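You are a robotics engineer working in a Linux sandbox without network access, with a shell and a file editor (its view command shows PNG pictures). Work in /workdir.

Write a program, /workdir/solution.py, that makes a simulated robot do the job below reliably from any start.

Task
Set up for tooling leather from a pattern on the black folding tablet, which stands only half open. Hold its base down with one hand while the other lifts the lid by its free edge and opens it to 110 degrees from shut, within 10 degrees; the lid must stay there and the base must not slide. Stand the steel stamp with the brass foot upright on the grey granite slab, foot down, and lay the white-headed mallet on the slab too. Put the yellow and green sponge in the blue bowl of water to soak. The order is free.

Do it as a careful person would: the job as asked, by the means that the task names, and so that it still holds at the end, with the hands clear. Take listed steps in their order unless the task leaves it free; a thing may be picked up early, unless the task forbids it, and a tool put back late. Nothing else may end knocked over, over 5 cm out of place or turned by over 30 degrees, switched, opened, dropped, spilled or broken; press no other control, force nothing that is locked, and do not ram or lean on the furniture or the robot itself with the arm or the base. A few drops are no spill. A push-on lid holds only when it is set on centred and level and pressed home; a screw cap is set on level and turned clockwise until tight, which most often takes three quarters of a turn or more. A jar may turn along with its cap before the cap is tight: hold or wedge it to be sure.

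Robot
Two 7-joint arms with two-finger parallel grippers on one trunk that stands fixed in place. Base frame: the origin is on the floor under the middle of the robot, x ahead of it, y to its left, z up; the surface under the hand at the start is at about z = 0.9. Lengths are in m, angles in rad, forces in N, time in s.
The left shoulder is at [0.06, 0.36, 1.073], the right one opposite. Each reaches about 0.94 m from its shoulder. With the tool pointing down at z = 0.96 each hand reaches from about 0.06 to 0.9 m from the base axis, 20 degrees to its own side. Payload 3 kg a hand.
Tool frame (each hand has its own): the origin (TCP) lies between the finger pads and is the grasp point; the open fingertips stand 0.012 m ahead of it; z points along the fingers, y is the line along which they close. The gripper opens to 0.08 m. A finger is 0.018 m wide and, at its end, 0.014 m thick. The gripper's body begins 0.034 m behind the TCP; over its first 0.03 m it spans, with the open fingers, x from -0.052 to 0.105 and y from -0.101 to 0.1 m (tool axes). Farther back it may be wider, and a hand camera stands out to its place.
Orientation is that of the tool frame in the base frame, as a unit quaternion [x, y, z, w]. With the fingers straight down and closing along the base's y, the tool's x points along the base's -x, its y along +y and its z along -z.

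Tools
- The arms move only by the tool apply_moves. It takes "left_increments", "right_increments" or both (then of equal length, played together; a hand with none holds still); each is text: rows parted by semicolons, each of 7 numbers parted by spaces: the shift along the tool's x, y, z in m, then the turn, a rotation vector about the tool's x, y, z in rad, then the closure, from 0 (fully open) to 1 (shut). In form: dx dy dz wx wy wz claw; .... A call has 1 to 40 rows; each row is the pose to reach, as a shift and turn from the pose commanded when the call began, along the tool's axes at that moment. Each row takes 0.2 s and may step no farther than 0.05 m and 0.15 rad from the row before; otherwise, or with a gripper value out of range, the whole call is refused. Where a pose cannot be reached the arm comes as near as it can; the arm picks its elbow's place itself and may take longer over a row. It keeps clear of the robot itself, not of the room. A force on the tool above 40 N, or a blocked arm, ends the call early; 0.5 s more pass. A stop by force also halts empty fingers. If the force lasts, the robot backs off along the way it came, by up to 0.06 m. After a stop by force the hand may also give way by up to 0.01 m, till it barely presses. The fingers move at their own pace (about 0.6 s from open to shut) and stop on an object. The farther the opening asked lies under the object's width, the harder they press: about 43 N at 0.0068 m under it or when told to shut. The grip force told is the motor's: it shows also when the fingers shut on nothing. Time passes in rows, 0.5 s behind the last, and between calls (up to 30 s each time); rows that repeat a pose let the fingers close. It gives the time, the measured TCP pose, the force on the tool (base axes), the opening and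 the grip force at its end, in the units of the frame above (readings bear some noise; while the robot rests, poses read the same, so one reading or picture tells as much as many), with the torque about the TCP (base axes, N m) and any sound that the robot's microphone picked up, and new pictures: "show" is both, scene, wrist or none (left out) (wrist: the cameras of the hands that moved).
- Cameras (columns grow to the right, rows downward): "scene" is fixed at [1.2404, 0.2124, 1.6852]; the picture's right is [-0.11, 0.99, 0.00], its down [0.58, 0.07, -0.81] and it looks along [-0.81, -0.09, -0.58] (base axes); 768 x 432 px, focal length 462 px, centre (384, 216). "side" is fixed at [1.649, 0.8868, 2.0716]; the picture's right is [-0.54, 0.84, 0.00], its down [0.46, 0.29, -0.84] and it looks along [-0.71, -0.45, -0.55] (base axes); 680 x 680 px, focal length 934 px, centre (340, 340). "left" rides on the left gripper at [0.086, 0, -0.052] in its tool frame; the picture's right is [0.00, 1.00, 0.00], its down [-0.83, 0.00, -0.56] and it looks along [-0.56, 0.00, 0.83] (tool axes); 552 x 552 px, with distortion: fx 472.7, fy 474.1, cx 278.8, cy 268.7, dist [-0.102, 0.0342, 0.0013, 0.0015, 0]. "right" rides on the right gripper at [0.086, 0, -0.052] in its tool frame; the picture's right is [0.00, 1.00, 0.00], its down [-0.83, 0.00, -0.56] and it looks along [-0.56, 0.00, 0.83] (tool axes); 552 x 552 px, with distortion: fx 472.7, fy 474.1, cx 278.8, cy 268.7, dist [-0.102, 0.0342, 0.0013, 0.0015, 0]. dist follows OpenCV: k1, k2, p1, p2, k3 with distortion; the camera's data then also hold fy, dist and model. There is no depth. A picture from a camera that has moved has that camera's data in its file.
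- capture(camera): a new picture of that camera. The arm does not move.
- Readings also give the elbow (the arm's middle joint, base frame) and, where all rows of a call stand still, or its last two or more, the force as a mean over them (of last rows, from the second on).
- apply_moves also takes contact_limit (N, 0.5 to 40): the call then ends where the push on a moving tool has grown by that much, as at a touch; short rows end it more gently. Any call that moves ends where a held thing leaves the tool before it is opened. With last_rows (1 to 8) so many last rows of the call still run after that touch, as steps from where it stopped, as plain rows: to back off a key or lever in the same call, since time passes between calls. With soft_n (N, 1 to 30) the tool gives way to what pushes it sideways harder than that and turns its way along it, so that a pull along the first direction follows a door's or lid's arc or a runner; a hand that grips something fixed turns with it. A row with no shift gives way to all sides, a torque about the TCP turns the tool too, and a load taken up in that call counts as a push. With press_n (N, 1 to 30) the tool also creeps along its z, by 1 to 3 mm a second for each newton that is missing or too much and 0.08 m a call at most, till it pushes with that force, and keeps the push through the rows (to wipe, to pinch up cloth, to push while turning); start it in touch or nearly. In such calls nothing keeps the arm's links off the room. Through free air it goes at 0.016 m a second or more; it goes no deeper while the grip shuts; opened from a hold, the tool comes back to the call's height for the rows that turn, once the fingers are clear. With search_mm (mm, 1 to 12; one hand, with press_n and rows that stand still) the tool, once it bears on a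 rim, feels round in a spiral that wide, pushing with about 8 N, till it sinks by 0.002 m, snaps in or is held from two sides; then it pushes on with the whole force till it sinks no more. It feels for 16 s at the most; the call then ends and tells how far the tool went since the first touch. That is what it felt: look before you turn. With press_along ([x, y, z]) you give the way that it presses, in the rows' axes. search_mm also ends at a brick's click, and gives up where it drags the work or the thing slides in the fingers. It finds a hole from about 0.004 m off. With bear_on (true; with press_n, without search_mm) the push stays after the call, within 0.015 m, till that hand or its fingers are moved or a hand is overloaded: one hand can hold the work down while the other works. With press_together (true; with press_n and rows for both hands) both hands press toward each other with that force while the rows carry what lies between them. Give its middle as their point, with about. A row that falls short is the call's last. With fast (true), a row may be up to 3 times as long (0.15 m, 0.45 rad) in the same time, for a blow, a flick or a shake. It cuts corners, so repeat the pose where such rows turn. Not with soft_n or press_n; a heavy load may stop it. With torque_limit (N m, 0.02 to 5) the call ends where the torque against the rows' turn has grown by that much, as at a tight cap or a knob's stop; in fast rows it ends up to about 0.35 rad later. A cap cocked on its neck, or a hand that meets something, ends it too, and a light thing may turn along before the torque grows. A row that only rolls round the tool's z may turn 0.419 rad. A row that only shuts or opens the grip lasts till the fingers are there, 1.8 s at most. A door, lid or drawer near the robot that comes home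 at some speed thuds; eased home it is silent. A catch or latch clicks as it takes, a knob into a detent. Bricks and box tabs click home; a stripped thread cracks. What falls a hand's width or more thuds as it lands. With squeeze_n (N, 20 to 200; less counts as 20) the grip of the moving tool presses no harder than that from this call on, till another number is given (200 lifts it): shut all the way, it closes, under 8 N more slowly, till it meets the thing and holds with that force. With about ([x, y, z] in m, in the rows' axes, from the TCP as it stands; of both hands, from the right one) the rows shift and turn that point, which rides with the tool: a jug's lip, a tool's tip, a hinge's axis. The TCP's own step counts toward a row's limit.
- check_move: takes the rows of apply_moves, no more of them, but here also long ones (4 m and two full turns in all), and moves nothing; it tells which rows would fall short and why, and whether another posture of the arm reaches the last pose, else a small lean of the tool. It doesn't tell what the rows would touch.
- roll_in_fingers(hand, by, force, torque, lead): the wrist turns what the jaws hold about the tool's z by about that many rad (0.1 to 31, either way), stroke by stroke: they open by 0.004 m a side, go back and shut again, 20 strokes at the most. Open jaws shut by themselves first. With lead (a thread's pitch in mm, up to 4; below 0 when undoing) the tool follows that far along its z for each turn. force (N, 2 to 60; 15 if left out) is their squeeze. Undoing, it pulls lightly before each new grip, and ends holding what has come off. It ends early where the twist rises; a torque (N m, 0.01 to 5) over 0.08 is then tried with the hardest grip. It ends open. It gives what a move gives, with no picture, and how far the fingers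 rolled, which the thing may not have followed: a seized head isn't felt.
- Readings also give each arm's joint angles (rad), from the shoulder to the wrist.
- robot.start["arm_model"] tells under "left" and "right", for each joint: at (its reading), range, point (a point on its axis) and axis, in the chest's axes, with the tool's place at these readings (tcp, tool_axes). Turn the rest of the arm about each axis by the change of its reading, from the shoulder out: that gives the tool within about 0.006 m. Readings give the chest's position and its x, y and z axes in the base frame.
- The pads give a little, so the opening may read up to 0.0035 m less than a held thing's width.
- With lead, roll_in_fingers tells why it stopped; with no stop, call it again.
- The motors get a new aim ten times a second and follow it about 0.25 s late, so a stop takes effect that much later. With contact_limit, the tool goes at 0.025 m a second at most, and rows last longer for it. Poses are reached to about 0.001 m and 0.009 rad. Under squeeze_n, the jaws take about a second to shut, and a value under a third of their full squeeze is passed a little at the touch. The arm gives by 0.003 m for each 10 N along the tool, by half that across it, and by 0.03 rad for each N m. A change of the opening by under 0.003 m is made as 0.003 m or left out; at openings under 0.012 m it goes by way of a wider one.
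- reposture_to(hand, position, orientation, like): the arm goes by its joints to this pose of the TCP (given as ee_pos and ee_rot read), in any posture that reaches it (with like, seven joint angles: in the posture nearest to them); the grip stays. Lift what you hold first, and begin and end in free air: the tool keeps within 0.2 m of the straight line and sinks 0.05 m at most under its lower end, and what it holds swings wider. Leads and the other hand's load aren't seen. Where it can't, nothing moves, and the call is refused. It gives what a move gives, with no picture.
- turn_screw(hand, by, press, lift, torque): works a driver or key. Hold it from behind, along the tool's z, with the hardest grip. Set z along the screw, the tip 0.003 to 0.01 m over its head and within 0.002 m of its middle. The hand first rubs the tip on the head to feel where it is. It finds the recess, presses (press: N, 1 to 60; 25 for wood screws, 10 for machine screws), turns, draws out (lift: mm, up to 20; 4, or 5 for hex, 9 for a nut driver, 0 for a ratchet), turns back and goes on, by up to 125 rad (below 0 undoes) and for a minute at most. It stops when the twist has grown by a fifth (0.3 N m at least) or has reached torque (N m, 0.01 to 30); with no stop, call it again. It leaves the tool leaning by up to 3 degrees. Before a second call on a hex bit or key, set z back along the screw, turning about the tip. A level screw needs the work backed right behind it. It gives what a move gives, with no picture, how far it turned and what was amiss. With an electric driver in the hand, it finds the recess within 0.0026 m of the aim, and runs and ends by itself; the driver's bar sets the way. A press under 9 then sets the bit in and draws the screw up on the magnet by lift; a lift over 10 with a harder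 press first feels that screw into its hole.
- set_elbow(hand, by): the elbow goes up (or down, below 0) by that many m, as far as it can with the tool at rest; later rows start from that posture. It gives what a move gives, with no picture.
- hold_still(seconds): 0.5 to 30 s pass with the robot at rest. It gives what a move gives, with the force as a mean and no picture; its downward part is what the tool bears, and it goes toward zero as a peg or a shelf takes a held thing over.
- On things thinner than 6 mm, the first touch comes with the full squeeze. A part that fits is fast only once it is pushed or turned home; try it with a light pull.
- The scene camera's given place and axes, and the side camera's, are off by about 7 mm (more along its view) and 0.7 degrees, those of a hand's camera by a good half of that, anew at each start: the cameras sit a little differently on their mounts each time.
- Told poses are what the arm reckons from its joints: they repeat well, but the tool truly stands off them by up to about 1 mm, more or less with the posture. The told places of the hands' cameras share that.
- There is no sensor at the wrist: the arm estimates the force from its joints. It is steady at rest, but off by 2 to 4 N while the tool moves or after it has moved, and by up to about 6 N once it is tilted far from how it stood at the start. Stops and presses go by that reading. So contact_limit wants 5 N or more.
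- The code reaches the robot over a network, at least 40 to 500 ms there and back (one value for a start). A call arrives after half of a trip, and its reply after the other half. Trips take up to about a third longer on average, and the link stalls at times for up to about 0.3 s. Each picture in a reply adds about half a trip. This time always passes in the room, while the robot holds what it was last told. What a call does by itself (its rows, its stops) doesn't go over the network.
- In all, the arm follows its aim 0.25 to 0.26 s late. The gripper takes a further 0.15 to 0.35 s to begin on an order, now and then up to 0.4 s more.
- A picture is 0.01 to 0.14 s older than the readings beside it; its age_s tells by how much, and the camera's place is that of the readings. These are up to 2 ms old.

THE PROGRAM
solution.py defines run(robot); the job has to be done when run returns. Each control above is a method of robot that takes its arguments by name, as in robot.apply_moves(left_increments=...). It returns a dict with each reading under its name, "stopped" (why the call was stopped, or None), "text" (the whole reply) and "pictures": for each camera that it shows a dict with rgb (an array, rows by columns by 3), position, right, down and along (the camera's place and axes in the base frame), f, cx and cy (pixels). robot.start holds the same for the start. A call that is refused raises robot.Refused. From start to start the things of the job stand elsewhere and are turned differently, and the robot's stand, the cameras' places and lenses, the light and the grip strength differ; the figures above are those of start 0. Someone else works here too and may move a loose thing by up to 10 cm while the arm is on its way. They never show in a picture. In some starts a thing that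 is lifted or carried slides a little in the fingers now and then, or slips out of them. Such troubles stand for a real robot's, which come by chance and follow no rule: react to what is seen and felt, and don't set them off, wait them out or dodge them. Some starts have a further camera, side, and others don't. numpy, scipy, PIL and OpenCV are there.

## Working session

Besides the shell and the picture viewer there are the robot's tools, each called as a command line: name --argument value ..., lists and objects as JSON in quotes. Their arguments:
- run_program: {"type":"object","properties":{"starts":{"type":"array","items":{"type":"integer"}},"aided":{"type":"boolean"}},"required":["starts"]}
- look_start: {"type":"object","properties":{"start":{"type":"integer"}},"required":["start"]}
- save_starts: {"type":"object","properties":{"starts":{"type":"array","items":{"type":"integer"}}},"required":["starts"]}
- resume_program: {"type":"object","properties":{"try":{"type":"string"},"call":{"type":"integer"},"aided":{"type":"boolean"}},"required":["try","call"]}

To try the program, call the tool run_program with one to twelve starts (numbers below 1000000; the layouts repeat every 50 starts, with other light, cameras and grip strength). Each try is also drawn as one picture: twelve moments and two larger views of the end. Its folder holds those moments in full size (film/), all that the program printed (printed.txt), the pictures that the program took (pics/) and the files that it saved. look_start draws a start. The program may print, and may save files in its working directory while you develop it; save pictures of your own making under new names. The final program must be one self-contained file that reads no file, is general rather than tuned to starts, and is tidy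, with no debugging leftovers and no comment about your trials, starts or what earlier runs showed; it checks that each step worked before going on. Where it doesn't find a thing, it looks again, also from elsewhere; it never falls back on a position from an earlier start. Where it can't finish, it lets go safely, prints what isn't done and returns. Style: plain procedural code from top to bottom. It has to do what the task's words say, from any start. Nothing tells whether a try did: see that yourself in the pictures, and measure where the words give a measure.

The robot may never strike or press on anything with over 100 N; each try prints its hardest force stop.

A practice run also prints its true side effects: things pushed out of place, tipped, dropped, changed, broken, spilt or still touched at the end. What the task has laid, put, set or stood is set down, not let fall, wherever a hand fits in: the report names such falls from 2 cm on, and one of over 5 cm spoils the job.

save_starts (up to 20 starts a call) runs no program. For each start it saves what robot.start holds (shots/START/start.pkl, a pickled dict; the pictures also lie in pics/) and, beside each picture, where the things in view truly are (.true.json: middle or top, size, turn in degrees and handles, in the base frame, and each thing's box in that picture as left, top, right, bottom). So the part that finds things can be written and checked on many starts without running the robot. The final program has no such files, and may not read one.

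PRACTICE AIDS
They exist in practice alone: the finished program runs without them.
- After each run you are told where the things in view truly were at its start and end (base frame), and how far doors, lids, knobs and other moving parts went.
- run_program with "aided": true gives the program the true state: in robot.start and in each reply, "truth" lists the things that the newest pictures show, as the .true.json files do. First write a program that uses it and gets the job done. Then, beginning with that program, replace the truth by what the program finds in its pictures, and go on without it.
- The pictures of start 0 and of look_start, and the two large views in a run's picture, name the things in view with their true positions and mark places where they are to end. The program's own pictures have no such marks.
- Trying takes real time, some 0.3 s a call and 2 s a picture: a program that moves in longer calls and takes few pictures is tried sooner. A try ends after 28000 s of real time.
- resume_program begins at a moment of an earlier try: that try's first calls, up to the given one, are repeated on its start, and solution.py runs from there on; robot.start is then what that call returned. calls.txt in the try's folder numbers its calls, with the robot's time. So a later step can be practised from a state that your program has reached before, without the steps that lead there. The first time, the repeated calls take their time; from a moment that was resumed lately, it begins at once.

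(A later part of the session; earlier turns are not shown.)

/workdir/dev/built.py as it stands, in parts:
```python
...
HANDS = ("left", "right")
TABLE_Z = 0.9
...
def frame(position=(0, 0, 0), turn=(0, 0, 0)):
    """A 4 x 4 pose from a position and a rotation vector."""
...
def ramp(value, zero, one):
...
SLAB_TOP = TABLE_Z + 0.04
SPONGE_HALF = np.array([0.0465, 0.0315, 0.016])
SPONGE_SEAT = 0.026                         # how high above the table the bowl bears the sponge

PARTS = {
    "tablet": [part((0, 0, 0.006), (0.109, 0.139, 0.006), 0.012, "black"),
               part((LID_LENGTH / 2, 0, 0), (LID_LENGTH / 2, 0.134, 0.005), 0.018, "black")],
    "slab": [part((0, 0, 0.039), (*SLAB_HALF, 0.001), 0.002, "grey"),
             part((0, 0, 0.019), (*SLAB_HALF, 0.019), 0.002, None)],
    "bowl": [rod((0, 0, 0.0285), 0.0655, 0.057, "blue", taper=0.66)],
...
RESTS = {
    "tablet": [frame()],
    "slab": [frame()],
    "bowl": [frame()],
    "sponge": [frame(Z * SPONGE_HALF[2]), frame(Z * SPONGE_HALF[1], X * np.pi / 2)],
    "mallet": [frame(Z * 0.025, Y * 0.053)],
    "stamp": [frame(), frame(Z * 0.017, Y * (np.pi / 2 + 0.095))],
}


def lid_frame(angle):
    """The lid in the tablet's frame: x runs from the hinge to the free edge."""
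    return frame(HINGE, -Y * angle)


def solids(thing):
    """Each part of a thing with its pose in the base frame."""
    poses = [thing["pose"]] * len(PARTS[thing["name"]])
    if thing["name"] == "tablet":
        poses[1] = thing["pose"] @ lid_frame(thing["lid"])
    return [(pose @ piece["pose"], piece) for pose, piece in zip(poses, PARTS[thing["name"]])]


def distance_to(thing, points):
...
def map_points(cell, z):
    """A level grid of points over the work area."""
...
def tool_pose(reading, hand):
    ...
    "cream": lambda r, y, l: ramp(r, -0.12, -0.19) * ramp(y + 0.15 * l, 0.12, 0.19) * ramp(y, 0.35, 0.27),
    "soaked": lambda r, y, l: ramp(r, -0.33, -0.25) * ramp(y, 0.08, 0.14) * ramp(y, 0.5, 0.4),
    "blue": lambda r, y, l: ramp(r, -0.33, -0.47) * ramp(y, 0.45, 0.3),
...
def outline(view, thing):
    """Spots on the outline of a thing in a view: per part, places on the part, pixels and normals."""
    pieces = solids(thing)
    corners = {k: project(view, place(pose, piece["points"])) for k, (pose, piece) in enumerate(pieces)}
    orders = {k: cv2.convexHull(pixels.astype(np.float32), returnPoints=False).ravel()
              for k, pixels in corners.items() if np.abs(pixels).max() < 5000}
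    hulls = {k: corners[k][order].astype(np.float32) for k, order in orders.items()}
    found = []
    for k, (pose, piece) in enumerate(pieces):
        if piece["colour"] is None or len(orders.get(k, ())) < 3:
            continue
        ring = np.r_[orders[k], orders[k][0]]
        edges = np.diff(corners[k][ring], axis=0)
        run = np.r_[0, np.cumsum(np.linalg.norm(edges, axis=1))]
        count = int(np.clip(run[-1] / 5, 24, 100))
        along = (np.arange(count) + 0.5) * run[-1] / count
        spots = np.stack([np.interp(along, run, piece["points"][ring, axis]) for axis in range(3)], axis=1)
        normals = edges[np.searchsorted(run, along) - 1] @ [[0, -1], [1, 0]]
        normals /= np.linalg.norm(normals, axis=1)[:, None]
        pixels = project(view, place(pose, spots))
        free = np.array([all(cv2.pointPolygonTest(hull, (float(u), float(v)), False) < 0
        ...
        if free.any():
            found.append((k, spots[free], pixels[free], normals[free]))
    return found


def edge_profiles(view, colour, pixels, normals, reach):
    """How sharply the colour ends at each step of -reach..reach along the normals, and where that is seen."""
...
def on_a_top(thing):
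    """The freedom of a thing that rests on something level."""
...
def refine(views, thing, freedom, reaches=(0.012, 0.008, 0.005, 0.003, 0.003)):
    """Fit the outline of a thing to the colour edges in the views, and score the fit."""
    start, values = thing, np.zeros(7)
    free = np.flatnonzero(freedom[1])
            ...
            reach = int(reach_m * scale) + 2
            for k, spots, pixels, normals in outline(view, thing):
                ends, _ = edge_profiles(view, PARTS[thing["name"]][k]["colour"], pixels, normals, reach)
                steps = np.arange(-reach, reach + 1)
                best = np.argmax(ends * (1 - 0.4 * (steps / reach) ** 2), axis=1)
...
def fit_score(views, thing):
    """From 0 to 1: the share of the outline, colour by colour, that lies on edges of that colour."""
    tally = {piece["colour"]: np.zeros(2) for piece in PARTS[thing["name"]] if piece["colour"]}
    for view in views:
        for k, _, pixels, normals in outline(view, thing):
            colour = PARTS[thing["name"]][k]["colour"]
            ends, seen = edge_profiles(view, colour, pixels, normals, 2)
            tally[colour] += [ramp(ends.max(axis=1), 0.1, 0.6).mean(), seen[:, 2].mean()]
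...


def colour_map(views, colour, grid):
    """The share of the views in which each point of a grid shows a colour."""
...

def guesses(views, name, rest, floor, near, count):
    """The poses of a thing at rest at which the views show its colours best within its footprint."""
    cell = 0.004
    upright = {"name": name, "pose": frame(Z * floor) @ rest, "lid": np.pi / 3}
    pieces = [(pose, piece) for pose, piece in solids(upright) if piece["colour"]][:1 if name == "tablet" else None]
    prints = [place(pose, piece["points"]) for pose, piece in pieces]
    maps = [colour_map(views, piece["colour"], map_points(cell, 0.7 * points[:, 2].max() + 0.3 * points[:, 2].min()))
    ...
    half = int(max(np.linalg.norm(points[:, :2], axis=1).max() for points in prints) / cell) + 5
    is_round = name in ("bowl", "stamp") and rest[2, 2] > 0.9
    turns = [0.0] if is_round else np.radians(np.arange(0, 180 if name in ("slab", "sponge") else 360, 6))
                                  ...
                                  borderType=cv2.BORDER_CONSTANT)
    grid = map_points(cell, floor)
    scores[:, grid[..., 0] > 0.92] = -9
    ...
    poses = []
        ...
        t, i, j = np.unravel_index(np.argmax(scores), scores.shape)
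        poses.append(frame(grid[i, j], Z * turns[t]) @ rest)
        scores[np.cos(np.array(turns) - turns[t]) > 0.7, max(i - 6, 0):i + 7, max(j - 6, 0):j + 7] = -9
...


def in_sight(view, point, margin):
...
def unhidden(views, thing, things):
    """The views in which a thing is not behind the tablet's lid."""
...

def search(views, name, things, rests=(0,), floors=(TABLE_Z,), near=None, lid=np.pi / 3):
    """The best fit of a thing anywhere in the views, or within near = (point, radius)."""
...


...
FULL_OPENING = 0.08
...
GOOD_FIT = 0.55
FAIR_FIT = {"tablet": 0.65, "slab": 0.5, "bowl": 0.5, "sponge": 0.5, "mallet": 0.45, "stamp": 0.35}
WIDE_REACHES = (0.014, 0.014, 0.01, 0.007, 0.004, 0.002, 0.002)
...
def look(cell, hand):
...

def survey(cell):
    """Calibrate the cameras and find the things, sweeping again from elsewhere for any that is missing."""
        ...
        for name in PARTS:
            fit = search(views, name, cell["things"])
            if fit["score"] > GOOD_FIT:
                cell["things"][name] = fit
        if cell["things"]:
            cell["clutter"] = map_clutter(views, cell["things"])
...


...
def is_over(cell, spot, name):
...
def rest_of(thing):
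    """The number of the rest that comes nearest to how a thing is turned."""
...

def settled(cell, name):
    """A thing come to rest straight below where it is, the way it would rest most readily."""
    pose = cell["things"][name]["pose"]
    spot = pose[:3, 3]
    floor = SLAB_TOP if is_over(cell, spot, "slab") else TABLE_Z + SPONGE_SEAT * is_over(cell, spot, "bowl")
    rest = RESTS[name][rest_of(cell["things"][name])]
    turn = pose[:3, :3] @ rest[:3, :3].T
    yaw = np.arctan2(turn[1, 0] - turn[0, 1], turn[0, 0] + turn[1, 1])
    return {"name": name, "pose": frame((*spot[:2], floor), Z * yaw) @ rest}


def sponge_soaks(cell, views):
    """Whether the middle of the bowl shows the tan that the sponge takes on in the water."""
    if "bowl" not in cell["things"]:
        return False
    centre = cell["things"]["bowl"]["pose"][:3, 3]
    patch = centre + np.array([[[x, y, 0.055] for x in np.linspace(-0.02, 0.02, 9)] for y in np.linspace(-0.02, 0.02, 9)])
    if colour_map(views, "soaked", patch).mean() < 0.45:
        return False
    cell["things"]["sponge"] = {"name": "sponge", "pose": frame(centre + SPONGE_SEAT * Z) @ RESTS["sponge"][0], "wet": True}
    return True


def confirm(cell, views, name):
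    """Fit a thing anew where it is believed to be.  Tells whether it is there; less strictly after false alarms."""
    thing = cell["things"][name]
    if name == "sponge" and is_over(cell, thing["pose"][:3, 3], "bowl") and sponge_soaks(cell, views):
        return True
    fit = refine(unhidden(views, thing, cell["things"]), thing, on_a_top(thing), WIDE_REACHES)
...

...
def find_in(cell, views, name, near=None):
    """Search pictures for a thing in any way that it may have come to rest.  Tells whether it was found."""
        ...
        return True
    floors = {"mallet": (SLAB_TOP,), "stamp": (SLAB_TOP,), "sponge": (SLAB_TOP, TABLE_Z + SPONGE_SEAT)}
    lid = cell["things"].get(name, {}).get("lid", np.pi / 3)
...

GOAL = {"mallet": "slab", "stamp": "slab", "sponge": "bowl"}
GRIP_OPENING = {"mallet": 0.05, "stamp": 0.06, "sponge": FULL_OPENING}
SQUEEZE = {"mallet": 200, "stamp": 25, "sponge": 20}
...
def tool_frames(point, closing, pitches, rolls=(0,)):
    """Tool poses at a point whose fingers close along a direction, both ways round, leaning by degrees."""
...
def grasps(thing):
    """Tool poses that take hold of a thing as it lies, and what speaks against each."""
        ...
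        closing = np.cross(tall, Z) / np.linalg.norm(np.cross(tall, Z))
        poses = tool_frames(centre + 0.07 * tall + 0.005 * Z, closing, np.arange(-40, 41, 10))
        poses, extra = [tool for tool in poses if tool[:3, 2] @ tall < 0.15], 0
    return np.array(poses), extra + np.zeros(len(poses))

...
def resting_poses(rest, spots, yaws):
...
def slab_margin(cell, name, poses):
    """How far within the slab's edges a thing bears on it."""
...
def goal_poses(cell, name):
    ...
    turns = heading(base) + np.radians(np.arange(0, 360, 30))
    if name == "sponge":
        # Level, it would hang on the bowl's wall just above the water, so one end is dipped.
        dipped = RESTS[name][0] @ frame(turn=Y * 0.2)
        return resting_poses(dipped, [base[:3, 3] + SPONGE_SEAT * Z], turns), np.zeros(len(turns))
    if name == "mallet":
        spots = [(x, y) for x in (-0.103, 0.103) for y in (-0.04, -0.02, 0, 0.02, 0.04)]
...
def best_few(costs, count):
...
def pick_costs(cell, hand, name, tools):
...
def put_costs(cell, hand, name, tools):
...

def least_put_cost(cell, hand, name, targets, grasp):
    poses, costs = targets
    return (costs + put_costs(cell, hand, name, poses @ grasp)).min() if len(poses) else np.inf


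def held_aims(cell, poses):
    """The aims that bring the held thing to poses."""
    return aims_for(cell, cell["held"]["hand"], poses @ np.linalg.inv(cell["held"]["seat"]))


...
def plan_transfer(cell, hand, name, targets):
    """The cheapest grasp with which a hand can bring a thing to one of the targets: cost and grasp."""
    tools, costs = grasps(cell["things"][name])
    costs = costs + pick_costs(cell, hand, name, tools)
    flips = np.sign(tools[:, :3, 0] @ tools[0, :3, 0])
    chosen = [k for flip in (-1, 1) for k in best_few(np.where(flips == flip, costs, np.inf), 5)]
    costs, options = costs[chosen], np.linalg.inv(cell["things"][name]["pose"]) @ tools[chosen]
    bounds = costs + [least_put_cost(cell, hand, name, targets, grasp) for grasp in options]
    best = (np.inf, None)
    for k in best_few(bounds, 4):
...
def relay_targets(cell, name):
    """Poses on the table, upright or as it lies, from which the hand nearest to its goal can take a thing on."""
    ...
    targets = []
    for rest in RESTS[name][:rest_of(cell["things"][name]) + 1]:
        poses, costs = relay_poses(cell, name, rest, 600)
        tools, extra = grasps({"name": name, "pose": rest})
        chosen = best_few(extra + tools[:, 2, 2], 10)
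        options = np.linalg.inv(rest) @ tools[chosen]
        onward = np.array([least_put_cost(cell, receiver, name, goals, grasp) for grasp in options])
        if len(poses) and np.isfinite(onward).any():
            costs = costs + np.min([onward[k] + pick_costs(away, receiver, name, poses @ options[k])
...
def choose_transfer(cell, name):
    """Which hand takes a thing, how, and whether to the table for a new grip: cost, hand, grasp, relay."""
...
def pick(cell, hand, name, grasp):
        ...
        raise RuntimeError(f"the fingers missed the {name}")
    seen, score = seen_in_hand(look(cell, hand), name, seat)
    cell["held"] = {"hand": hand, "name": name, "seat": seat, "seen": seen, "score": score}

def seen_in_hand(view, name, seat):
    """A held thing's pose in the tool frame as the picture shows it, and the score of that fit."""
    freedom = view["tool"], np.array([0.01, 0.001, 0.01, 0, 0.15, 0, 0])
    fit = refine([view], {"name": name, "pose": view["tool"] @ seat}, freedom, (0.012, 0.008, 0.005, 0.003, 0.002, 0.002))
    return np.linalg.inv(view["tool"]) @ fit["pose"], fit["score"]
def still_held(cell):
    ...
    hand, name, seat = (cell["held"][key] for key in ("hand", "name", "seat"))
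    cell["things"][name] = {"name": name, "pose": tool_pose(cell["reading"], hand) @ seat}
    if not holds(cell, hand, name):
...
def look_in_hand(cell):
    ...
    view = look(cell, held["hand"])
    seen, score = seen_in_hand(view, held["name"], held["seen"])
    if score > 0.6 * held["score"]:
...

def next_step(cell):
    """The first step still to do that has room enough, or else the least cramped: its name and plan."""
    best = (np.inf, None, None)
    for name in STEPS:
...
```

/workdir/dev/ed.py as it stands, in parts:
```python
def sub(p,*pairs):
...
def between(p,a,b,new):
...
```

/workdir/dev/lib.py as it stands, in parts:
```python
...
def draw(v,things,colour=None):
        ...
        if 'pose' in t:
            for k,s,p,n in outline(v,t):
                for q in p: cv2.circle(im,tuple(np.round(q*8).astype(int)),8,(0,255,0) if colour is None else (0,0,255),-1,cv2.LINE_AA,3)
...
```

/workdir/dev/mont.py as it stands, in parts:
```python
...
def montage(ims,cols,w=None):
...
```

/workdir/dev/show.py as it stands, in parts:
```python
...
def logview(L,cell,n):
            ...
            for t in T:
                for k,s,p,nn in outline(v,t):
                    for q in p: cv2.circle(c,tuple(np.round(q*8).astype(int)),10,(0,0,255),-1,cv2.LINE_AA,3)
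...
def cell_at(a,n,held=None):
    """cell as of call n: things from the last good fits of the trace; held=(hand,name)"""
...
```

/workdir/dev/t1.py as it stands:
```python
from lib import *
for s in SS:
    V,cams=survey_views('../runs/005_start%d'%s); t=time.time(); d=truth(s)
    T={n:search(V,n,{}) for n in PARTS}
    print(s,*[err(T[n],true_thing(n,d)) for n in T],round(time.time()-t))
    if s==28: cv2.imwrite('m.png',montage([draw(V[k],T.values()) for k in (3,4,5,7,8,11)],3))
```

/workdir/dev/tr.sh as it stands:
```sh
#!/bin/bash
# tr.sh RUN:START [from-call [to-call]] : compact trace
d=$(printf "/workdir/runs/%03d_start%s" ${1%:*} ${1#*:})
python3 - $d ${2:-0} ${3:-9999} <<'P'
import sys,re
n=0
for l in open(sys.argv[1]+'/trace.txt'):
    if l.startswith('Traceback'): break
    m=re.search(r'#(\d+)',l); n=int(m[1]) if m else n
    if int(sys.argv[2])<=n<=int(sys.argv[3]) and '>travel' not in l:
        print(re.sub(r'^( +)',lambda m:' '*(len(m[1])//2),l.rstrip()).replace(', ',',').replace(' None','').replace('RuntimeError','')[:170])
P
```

```bash
cd /workdir/dev; python calls.py 16:30 180 196 sponge | cut -c1-140; ./tr.sh 16:30 172 197 | grep -i "refine\|set_down\|soaks" | cut -c1-120; python show.py 16:30 182 194 16:23 86 90 94 16:26 201 203 16:32 160
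```

```text
180 apply 420.6 {'left_increments': 18} [0.5074, 0.1449, 1.0084] F[0.7, 0.7, 0.7] w0.0384 g6.3 q[0.38, -0.05, 0.05, 2.29, 0.1, 0.95, -2.24] 
181 apply 424.9 {'left_increments': 17} [0.4875, 0.4102, 1.0287] F[0.8, 0.2, 0.7] w0.0384 g6.3 q[0.14, -0.3, -0.26, 2.49, -0.07, 0.96, -2.66
182 hold_ 426.4 {'seconds': 0.5} 
183 cap left [('casing sponge', [0.489, 0.412, 1.013], None)]
184 apply 429.6 {'left_increments': 8} [0.4891, 0.4095, 0.9804] F[1.1, 0.3, 2.2] w0.0384 g5.9 q[0.16, -0.19, -0.29, 2.51, -0.02, 0.88, -2.71
185 apply 433.2 {'left_increments': 13, 'contact_limit': 6} [0.4896, 0.4098, 0.9564] F[1.8, 0.5, 2.3] w0.0384 g6.0 q[0.16, -0.14, -0.29, 2.5
186 apply 435.3 {'left_increments': 3} [0.4895, 0.4098, 0.9563] F[1.7, 0.5, 1.8] w0.0745 g0.0 q[0.16, -0.14, -0.29, 2.54, -0.0, 0.81, -2.72]
187 apply 437.1 {'left_increments': 4} [0.4896, 0.4108, 0.9663] F[1.4, 1.1, 0.5] w0.0745 g0.0 q[0.16, -0.16, -0.29, 2.53, -0.01, 0.84, -2.72
188 apply 439.0 {'left_increments': 3} [0.4895, 0.4107, 0.9663] F[1.3, 1.0, 0.5] w0.08 g0.0 q[0.16, -0.16, -0.29, 2.53, -0.01, 0.84, -2.72] 
189 apply 441.3 {'left_increments': 7} [0.4931, 0.4118, 1.0167] F[1.0, -0.2, 1.1] w0.08 g0.1 q[0.16, -0.24, -0.28, 2.46, -0.04, 0.98, -2.7] 
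190 apply 444.3 {'left_increments': 3, 'squeeze_n': 20} [0.4932, 0.4118, 1.0165] F[0.9, -0.1, 1.1] w0.0382 g0.0 q[0.16, -0.24, -0.28, 2.46, 
191 hold_ 445.8 {'seconds': 0.6} 
192 apply 447.8 {'left_increments': 3} [0.4932, 0.4118, 1.0165] F[0.9, -0.2, 1.3] w0.08 g0.0 q[0.16, -0.24, -0.28, 2.46, -0.04, 0.98, -2.7] 
193 hold_ 449.2 {'seconds': 0.5} 
194 cap left [('casing sponge', [0.49, 0.412, 0.944], None)]
195 apply 453.9 {'left_increments': 15} [0.4336, 0.4685, 1.1651] F[1.4, -1.0, 1.5] w0.08 g0.0 q[-0.12, -0.52, -0.13, 2.34, -0.06, 1.35, -1.4
196 apply 457.7 {'left_increments': 14} [0.3813, 0.521, 1.3002] F[0.9, -0.4, 1.3] w0.08 g0.0 q[-0.42, -0.56, -0.03, 2.03, -0.01, 1.69, -0.45
   <refine #175 <sponge 0.53 P[0.6696,-0.0619,0.9173][0.4,-0.3,-149.5]>
   <refine #179 <sponge 0.67 P[0.6705,-0.0613,0.9378][7.7,1.8,-149.4]>
   <refine #183 <sponge 0.60 P[0.4906,0.4111,1.0106][18.5,5.2,-147.6]>
 <refine #183 <bowl 1.00 P[0.4908,0.4108,0.9][0.0,0.0,3.4]>
 >set_down #183 t=426.4  P[0.4908,0.4108,0.942][14.9,4.1,-148.2]
 <sponge_soaks #194 False
 <refine #194 <sponge 0.60 P[0.4895,0.4099,0.942][-0.0,-0.0,-147.8]>
```

View /workdir/dev/m.png

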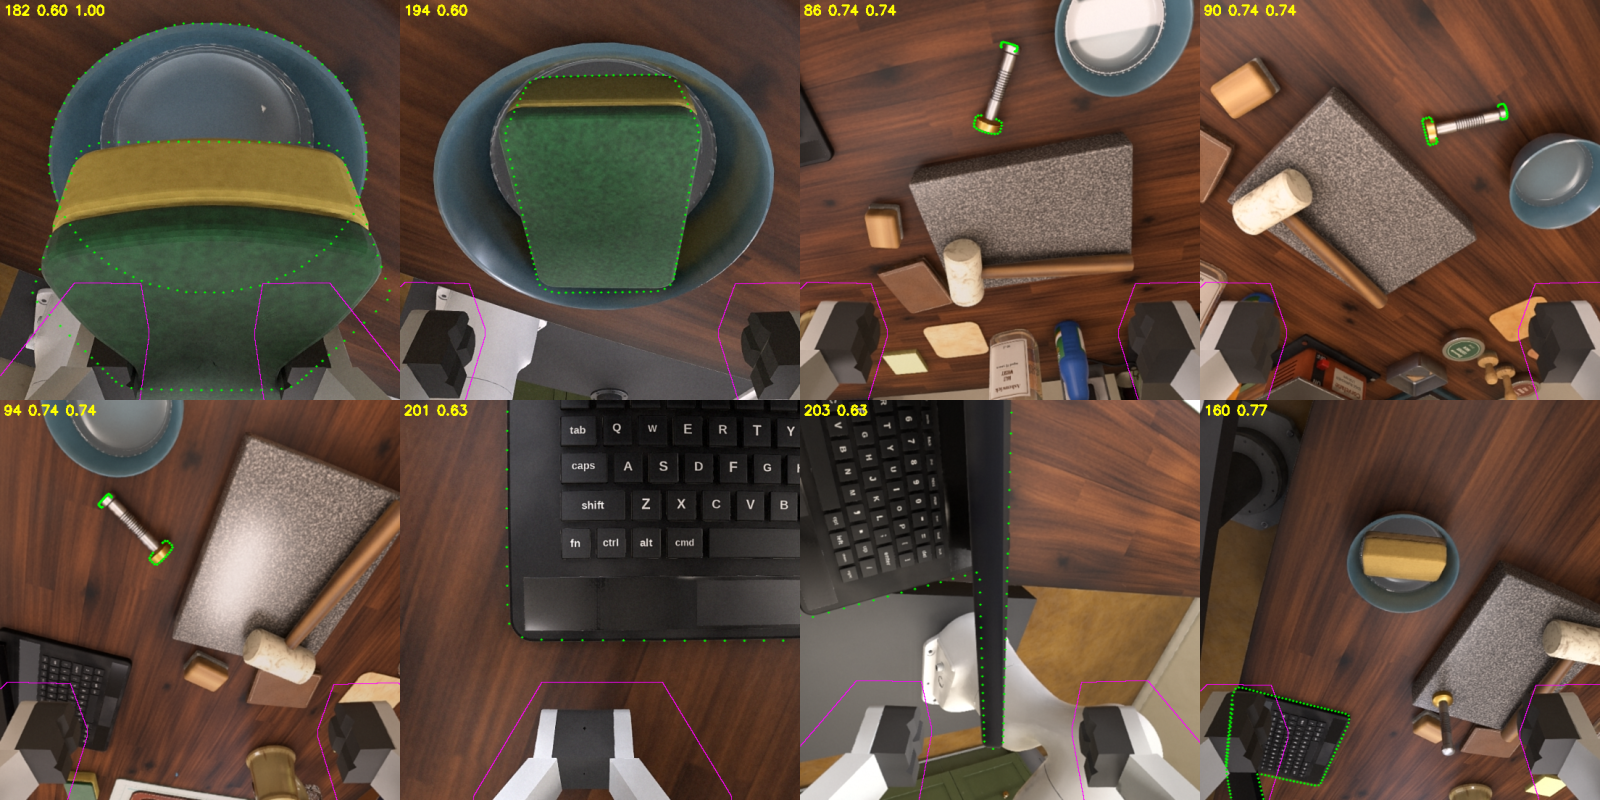

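```bash
cd /workdir/dev; cat jumps.py; python jumps.py 15:{12,13,16,18,19,20,21,22} 16:{23,25,29,31,32,34} | tr '\n' ' ' | cut -c1-900; echo; python - <<'E' 2>&1 | cut -c1-250
from show import *
import built
cell,L=cell_at('16:23',96)
print(cell['things']['stamp']['pose'].round(3))
tools,extra=grasps(cell['things']['stamp'])
ok=built.keeps
def k2(g,l,u):
    r=ok(g,l,u); print('   keeps',l,g.min(axis=1).round(3)); return r
built.keeps=k2
print(tools[:,:3,2].round(2).tolist())
for h in HANDS: print(h,pick_costs(cell,h,'stamp',tools).round(1))
E
```

```text
from show import *
for a in sys.argv[1:]:
    d=rundir(a); L=load(d); last={}; out=[]
    for n,(nm,k,r) in enumerate(L):
        if 'left_ee_pos' in r: hands=np.array([r['left_ee_pos'],r['right_ee_pos']])
        for t in r.get('truth',[]):
            if t['name'] not in NM.values(): continue
            c=np.array(t.get('centre') or t['top'])
            if t['name'] in last and np.linalg.norm((c-last[t['name']][1])[:2])>0.008:
                m,c0,dist0=last[t['name']]; 
                if dist0>0.085 or t['name'] not in (NM['mallet'],NM['stamp'],NM['sponge']): out.append('%s #%d-%d d=%s hand %.2f/%.2f'%(t['name'],m,n,(c-c0).round(3),dist0,np.linalg.norm(hands-c,axis=1).min()))
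            last[t['name']]=(n,c,np.linalg.norm(hands-c,axis=1).min())
    print(a,out[:3])
15:12 [] 15:13 [] 15:16 [] 15:18 [] 15:19 [] 15:20 [] 15:21 [] 15:22 [] 16:23 [] 16:25 [] 16:29 [] 16:31 [] 16:32 [] 16:34 [] 

[[ 0.099 -0.453 -0.886  0.506]
 [ 0.035 -0.888  0.458  0.248]
 [-0.994 -0.076 -0.072  0.915]
 [ 0.     0.     0.     1.   ]]
[[0.57, -0.3, -0.77], [0.44, -0.23, -0.87], [0.3, -0.16, -0.94], [0.15, -0.08, -0.98], [0.0, 0.0, -1.0], [0.0, 0.0, -1.0], [0.15, -0.08, -0.98], [0.3, -0.16, -0.94], [0.44, -0.23, -0.87], [0.57, -0.3, -0.77]]
   keeps 0.04 [-0.194 -0.08   0.059  0.186  0.297  0.312  0.222  0.117  0.006 -0.042]
   keeps 0.003 [-0.015 -0.011 -0.007 -0.007 -0.011 -0.015]
   keeps 0 [0.003 0.003 0.003 0.003 0.003 0.003]
left [inf inf inf inf inf inf inf inf inf inf]
   keeps 0.04 [-0.052  0.009  0.095  0.215  0.357  0.458  0.467  0.455  0.424  0.379]
   keeps 0.003 [-0.015 -0.011 -0.007 -0.007 -0.011 -0.015 -0.021 -0.028]
   keeps 0 [ 0.003  0.003  0.003  0.003  0.003  0.003  0.002 -0.006]
right [inf inf inf inf inf inf inf inf inf inf]
```

```bash
cd /workdir/dev; python - <<'E'
from ed import *
sub('10_shapes.py',('''SPONGE_SEAT = 0.026                         # how high above the table the bowl bears the sponge
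''','''SPONGE_AFLOAT = TABLE_Z + 0.042             # the height of the sponge's middle in the bowl
'''),
('''def solids(thing):
    """Each part of a thing with its pose in the base frame."""
    poses = [thing["pose"]] * len(PARTS[thing["name"]])
    if thing["name"] == "tablet":
        poses[1] = thing["pose"] @ lid_frame(thing["lid"])
    return [(pose @ piece["pose"], piece) for pose, piece in zip(poses, PARTS[thing["name"]])]
''','''def solids(thing):
    """Each part of a thing with its pose in the base frame."""
    pieces = [dict(piece, colour="wet sponge") if thing.get("wet") else piece for piece in PARTS[thing["name"]]]
    poses = [thing["pose"]] * len(pieces)
    if thing["name"] == "tablet":
        poses[1] = thing["pose"] @ lid_frame(thing["lid"])
    return [(pose @ piece["pose"], piece) for pose, piece in zip(poses, pieces)]
'''))
sub('20_vision.py',('''    "soaked": lambda''','''    "wet sponge": lambda r, y, l: ramp(r, -0.36, -0.26) * ramp(y, 0.08, 0.16),
    "tan": lambda'''),
('''per part, places on the part, pixels and normals."""''','''per part, its number and colour, places, pixels and normals."""'''),
('found.append((k, spots[free]','found.append((k, piece["colour"], spots[free]'),
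('''            for k, spots, pixels, normals in outline(view, thing):
                ends, _ = edge_profiles(view, PARTS[thing["name"]][k]["colour"], pixels, normals, reach)
''','''            for k, colour, spots, pixels, normals in outline(view, thing):
                ends, _ = edge_profiles(view, colour, pixels, normals, reach)
'''),
('''for piece in PARTS[thing["name"]] if piece["colour"]}''','''for _, piece in solids(thing) if piece["colour"]}'''),
('''        for k, _, pixels, normals in outline(view, thing):
            colour = PARTS[thing["name"]][k]["colour"]
''','''        for _, colour, _, pixels, normals in outline(view, thing):
'''),
('''def guesses(views, name, rest, floor, near, count):
    """The poses of a thing at rest at which the views show its colours best within its footprint."""
    cell = 0.004
    upright = {"name": name, "pose": frame(Z * floor) @ rest, "lid": np.pi / 3}
    pieces = [(pose, piece) for pose, piece in solids(upright) if piece["colour"]][:1 if name == "tablet" else None]
''','''def guesses(views, model, near, count):
    """The poses, level with a model at the origin, at which the views show its colours best within its footprint."""
    cell, name = 0.004, model["name"]
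    pieces = [(pose, piece) for pose, piece in solids(model) if piece["colour"]][:1 if name == "tablet" else None]
'''),
('''and rest[2, 2] > 0.9''','''and model["pose"][2, 2] > 0.9'''),
('grid = map_points(cell, floor)','grid = map_points(cell, 0)'),
('Z * turns[t]) @ rest)','Z * turns[t]) @ model["pose"])'))
between('20_vision.py','def search(',None,'''def search(views, models, things, near=None):
    """The best fit of any of the models anywhere in the views, or within near = (point, radius)."""
    fits = []
    for model in models:
        for pose in guesses(views, model, near, 4):
            thing = dict(model, pose=pose)
            seeing = [view for view in unhidden(views, thing, things) if in_sight(view, pose[:3, 3], 60)]
            fits.append(refine(seeing, thing, on_a_top(thing)))
    return max(fits, key=lambda fit: fit["score"])


''')
sub('50_moves.py',('''search(views, name, cell["things"])''','''search(views, [as_at_first(name)], cell["things"])'''),
('''def survey(cell):''','''def as_at_first(name):
    """A model of a thing as it is expected at first."""
    return {"name": name, "pose": frame(TABLE_Z * Z) @ RESTS[name][0], **({"lid": np.pi / 3} if name == "tablet" else {})}


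def survey(cell):'''))
between('50_moves.py','def settled(','def confirm(','''def settled(cell, name):
    """A thing come to rest straight below where it is, the way it would rest most readily."""
    thing = cell["things"][name]
    spot, rest = thing["pose"][:3, 3], RESTS[name][rest_of(thing)]
    floor = SLAB_TOP if is_over(cell, spot, "slab") else TABLE_Z
    if name == "sponge" and is_over(cell, spot, "bowl"):
        floor = SPONGE_AFLOAT - rest[2, 3]
    turn = thing["pose"][:3, :3] @ rest[:3, :3].T
    yaw = np.arctan2(turn[1, 0] - turn[0, 1], turn[0, 0] + turn[1, 1])
    return dict(thing, pose=frame((*spot[:2], floor), Z * yaw) @ rest)


def sponge_soaks(cell, views):
    """Note whether the bowl shows the tan that the sponge takes on in the water.  True if it may stay so."""
    if "bowl" not in cell["things"]:
        return False
    centre = cell["things"]["bowl"]["pose"][:3, 3]
    steps = np.linspace(-0.02, 0.02, 9)
    if colour_map(views, "tan", centre + np.array([[[x, y, 0.055] for x in steps] for y in steps])).mean() < 0.4:
        return False
    sponge = cell["things"].setdefault("sponge", as_at_first("sponge"))
    if not is_over(cell, sponge["pose"][:3, 3], "bowl"):
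        sponge["pose"] = frame((*centre[:2], SPONGE_AFLOAT))
    sponge["wet"] = True
    return "sponge" not in cell["fallen"]


''')
between('50_moves.py','    floors = {"mallet"','    if fit["score"] > GOOD_FIT:\n        cell["things"][name] = fit\n    return','''    known = cell["things"].get(name, as_at_first(name))
    models = []
    for rest in RESTS[name]:
        floors = [TABLE_Z] + [SLAB_TOP] * (name in GOAL) + [SPONGE_AFLOAT - rest[2, 3]] * (name == "sponge")
        models += [dict(known, pose=frame(floor * Z) @ rest) for floor in floors]
    fit = search(views, models, cell["things"], (known["pose"][:3, 3], 0.05) if known.get("wet") else near)
    views = unhidden(views, fit, cell["things"])
    starts = [dict(fit, lid=angle) for angle in np.radians(np.arange(30, 135, 5))] if name == "tablet" else [fit]
    others = [refine(views, start, (adrift if name in GOAL else on_a_top)(fit), WIDE_REACHES) for start in starts]
    other = max(others, key=lambda other: other["score"])
    fit = other if other["score"] > fit["score"] + 0.06 else fit
''')
sub('50_moves.py',('"tablet": 0.65,','"tablet": 0.58,'))
sub('60_carry.py',('''GOAL = {"mallet": "slab", "stamp": "slab", "sponge": "bowl"}
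''',''),
('''        dipped = RESTS[name][0] @ frame(turn=Y * 0.2)
        return resting_poses(dipped, [base[:3, 3] + SPONGE_SEAT * Z], turns), np.zeros(len(turns))
''','''        dipped = frame(turn=X * np.pi / 2 if rest_of(cell["things"][name]) else Y * 0.26)
        return resting_poses(dipped, [(*base[:2, 3], SPONGE_AFLOAT)], turns), np.zeros(len(turns))
'''),
('''        poses = tool_frames(centre + 0.07 * tall + 0.005 * Z, closing, np.arange(-40, 41, 10))
        poses, extra = [tool for tool in poses if tool[:3, 2] @ tall < 0.15], 0
''','''        poses = [tool for along in (0.07, 0.05, 0.03) for tool in
                 tool_frames(centre + along * tall + 0.006 * Z, closing, np.arange(-40, 41, 10), (-6, 0, 6))]
        extra = 20 * (0.07 - np.linalg.norm(np.array(poses)[:, :3, 3] - centre, axis=1)) + 5 * np.abs(np.array(poses)[:, 2, 1])
'''),
('''    tools, costs = grasps(cell["things"][name])
    costs = costs + pick_costs(cell, hand, name, tools)
    flips = np.sign(tools[:, :3, 0] @ tools[0, :3, 0])
    chosen = [k for flip in (-1, 1) for k in best_few(np.where(flips == flip, costs, np.inf), 5)]
    costs, options = costs[chosen], np.linalg.inv(cell["things"][name]["pose"]) @ tools[chosen]
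    bounds = costs + [least_put_cost(cell, hand, name, targets, grasp) for grasp in options]
''','''    if not len(targets[0]):
        return np.inf, None
    tools, costs = grasps(cell["things"][name])
    costs = costs + pick_costs(cell, hand, name, tools)
    options = np.linalg.inv(cell["things"][name]["pose"]) @ tools
    ranks = costs + least_leans(targets[0], options) ** 2
    flips = np.sign(tools[:, :3, 1] @ tools[0, :3, 1])
    chosen = [k for flip in (-1, 1) for k in best_few(np.where(flips == flip, ranks, np.inf), 5)]
    costs, options = costs[chosen], options[chosen]
    bounds = costs + [least_put_cost(cell, hand, name, targets, grasp) for grasp in options]
'''),
('''def least_put_cost(cell, hand, name, targets, grasp):
    poses, costs = targets
    return (costs + put_costs(cell, hand, name, poses @ grasp)).min() if len(poses) else np.inf
''','''def least_put_cost(cell, hand, name, targets, grasp):
    poses, costs = targets
    return (costs + put_costs(cell, hand, name, poses @ grasp)).min()


def least_leans(poses, options):
    """For each grasp, the least that the fingers lean from straight down with the thing at one of the poses."""
    return np.arccos(np.clip(-poses[:, 2, :3] @ options[:, :3, 2].T, -1, 1)).min(axis=0)
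'''),
('''    for rest in RESTS[name][:rest_of(cell["things"][name]) + 1]:
''','''    for rest in RESTS[name][:rest_of(cell["things"][name]) + 1] if len(goals[0]) else ():
'''),
('''        chosen = best_few(extra + tools[:, 2, 2], 10)
        options = np.linalg.inv(rest) @ tools[chosen]
''','''        options = np.linalg.inv(rest) @ tools
        options = options[best_few(extra + 2 * least_leans(rest[None], options) ** 2 + least_leans(goals[0], options) ** 2, 8)]
'''),
('''    seen, score = seen_in_hand(look(cell, hand), name, seat)''','''    seen, score = seen_in_hand(look(cell, hand), cell["things"][name], seat)'''),
('''def seen_in_hand(view, name, seat):''','''def seen_in_hand(view, thing, seat):'''),
('''    freedom = view["tool"], np.array([0.01, 0.001, 0.01, 0, 0.15, 0, 0])
    fit = refine([view], {"name": name, "pose": view["tool"] @ seat}, freedom,''','''    freedom = view["tool"], np.array([0.01, 0.001, 0.01, 0, 0 if thing["name"] == "sponge" else 0.15, 0, 0])
    fit = refine([view], dict(thing, pose=view["tool"] @ seat), freedom,'''),
('''seen_in_hand(view, held["name"], held["seen"])''','''seen_in_hand(view, cell["things"][held["name"]], held["seen"])'''),
('''    cell["things"][name] = {"name": name, "pose": tool_pose(cell["reading"], hand) @ seat}''','''    cell["things"][name] = dict(cell["things"][name], pose=tool_pose(cell["reading"], hand) @ seat)'''),
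('''"stamp": 0.06, "sponge": FULL_OPENING}''','''"stamp": 0.05, "sponge": FULL_OPENING}'''))
sub('10_shapes.py',('''def lid_frame(''','''def lid_frame('''),('''    "stamp": [frame(), frame(Z * 0.017, Y * (np.pi / 2 + 0.095))],
}
''','''    "stamp": [frame(), frame(Z * 0.017, Y * (np.pi / 2 + 0.095))],
}
GOAL = {"mallet": "slab", "stamp": "slab", "sponge": "bowl"}
'''))
between('80_job.py','    if name == "sponge":\n        return thing','\n\ndef next_step','''    if name in cell["fallen"]:
        return False
    if name == "sponge":
        return thing.get("wet", False) and is_over(cell, pose[:3, 3], "bowl")
    on_slab = slab_margin(cell, name, pose) > 0.005 and pose[2, 3] > SLAB_TOP - 0.01
    return on_slab and (name == "mallet" or pose[2, 2] > 0.95)
''')
E
sed -i 's/for k,s,p,n in outline/for k,_,s,p,n in outline/' lib.py; sed -i 's/for k,s,p,nn in outline/for k,_,s,p,nn in outline/; s/for p in PARTS\[T\[0\]\[.name.\]\] if/for _,p in solids(T[0]) if/' show.py; sed -i 's/search(V,n,{})/search(V,[as_at_first(n)],{})/' t1.py
python - <<'E' 2>&1 | cut -c1-250
from show import *
import built
cell,L=cell_at('16:23',96); t=time.time()
c,h,g,r=choose_transfer(cell,'stamp'); print(c,h,r,g[:3,3].round(3),g[:3,2].round(2),time.time()-t)
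P,C=relay_targets(cell,'stamp'); k=np.argmin(C); print(len(P),C.min(),P[k].round(2))
cell['things']['stamp']['pose']=P[k]
c,h,g,r=choose_transfer(cell,'stamp'); print(c,h,r,g[:3,3].round(3),g[:3,2].round(2),time.time()-t)
cell,L=cell_at('16:32',162); cell['fallen'].add('sponge')
V=[logview(L,cell,n) for n in range(149,163) if L[n][0]=='capture']
print(find_in(cell,V,'sponge',(cell['things']['bowl']['pose'][:3,3],0.25)),cell['things']['sponge'])
ims=[draw(v,[cell['things']['sponge']])for v in V]+[draw(v,[cell['things']['sponge']],'wet sponge')for v in V]
c,h,g,r=choose_transfer(cell,'sponge'); print(c,h,r,g[:3,3].round(3),g[:3,2].round(2),time.time()-t)
cv2.imwrite('m.png',montage(ims,3,w=400))
E
```

```text
6.601012422979613 left True [-0.006 -0.     0.03 ] [0.99 0.08 0.07] 9.792454957962036
189 0.6945496204830324 [[-0.87 -0.5   0.    0.61]
 [ 0.5  -0.87  0.   -0.03]
 [ 0.    0.    1.    0.9 ]
 [ 0.    0.    0.    1.  ]]
1.3309232366397739 left False [ 0.    -0.     0.073] [ 0.  0. -1.] 15.576001405715942
True {'name': 'sponge', 'score': np.float64(0.7152531544367472), 'pose': array([[ 0.9499, -0.3127,  0.    ,  0.4743],
       [ 0.3127,  0.9499,  0.    ,  0.3295],
       [ 0.    ,  0.    ,  1.    ,  0.942 ],
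       [ 0.    ,  0.    ,  0.    ,  1.    ]]), 'wet': True}
0.677247750434441 left False [0.    0.    0.013] [ 0.  0. -1.] 18.62422275543213
```

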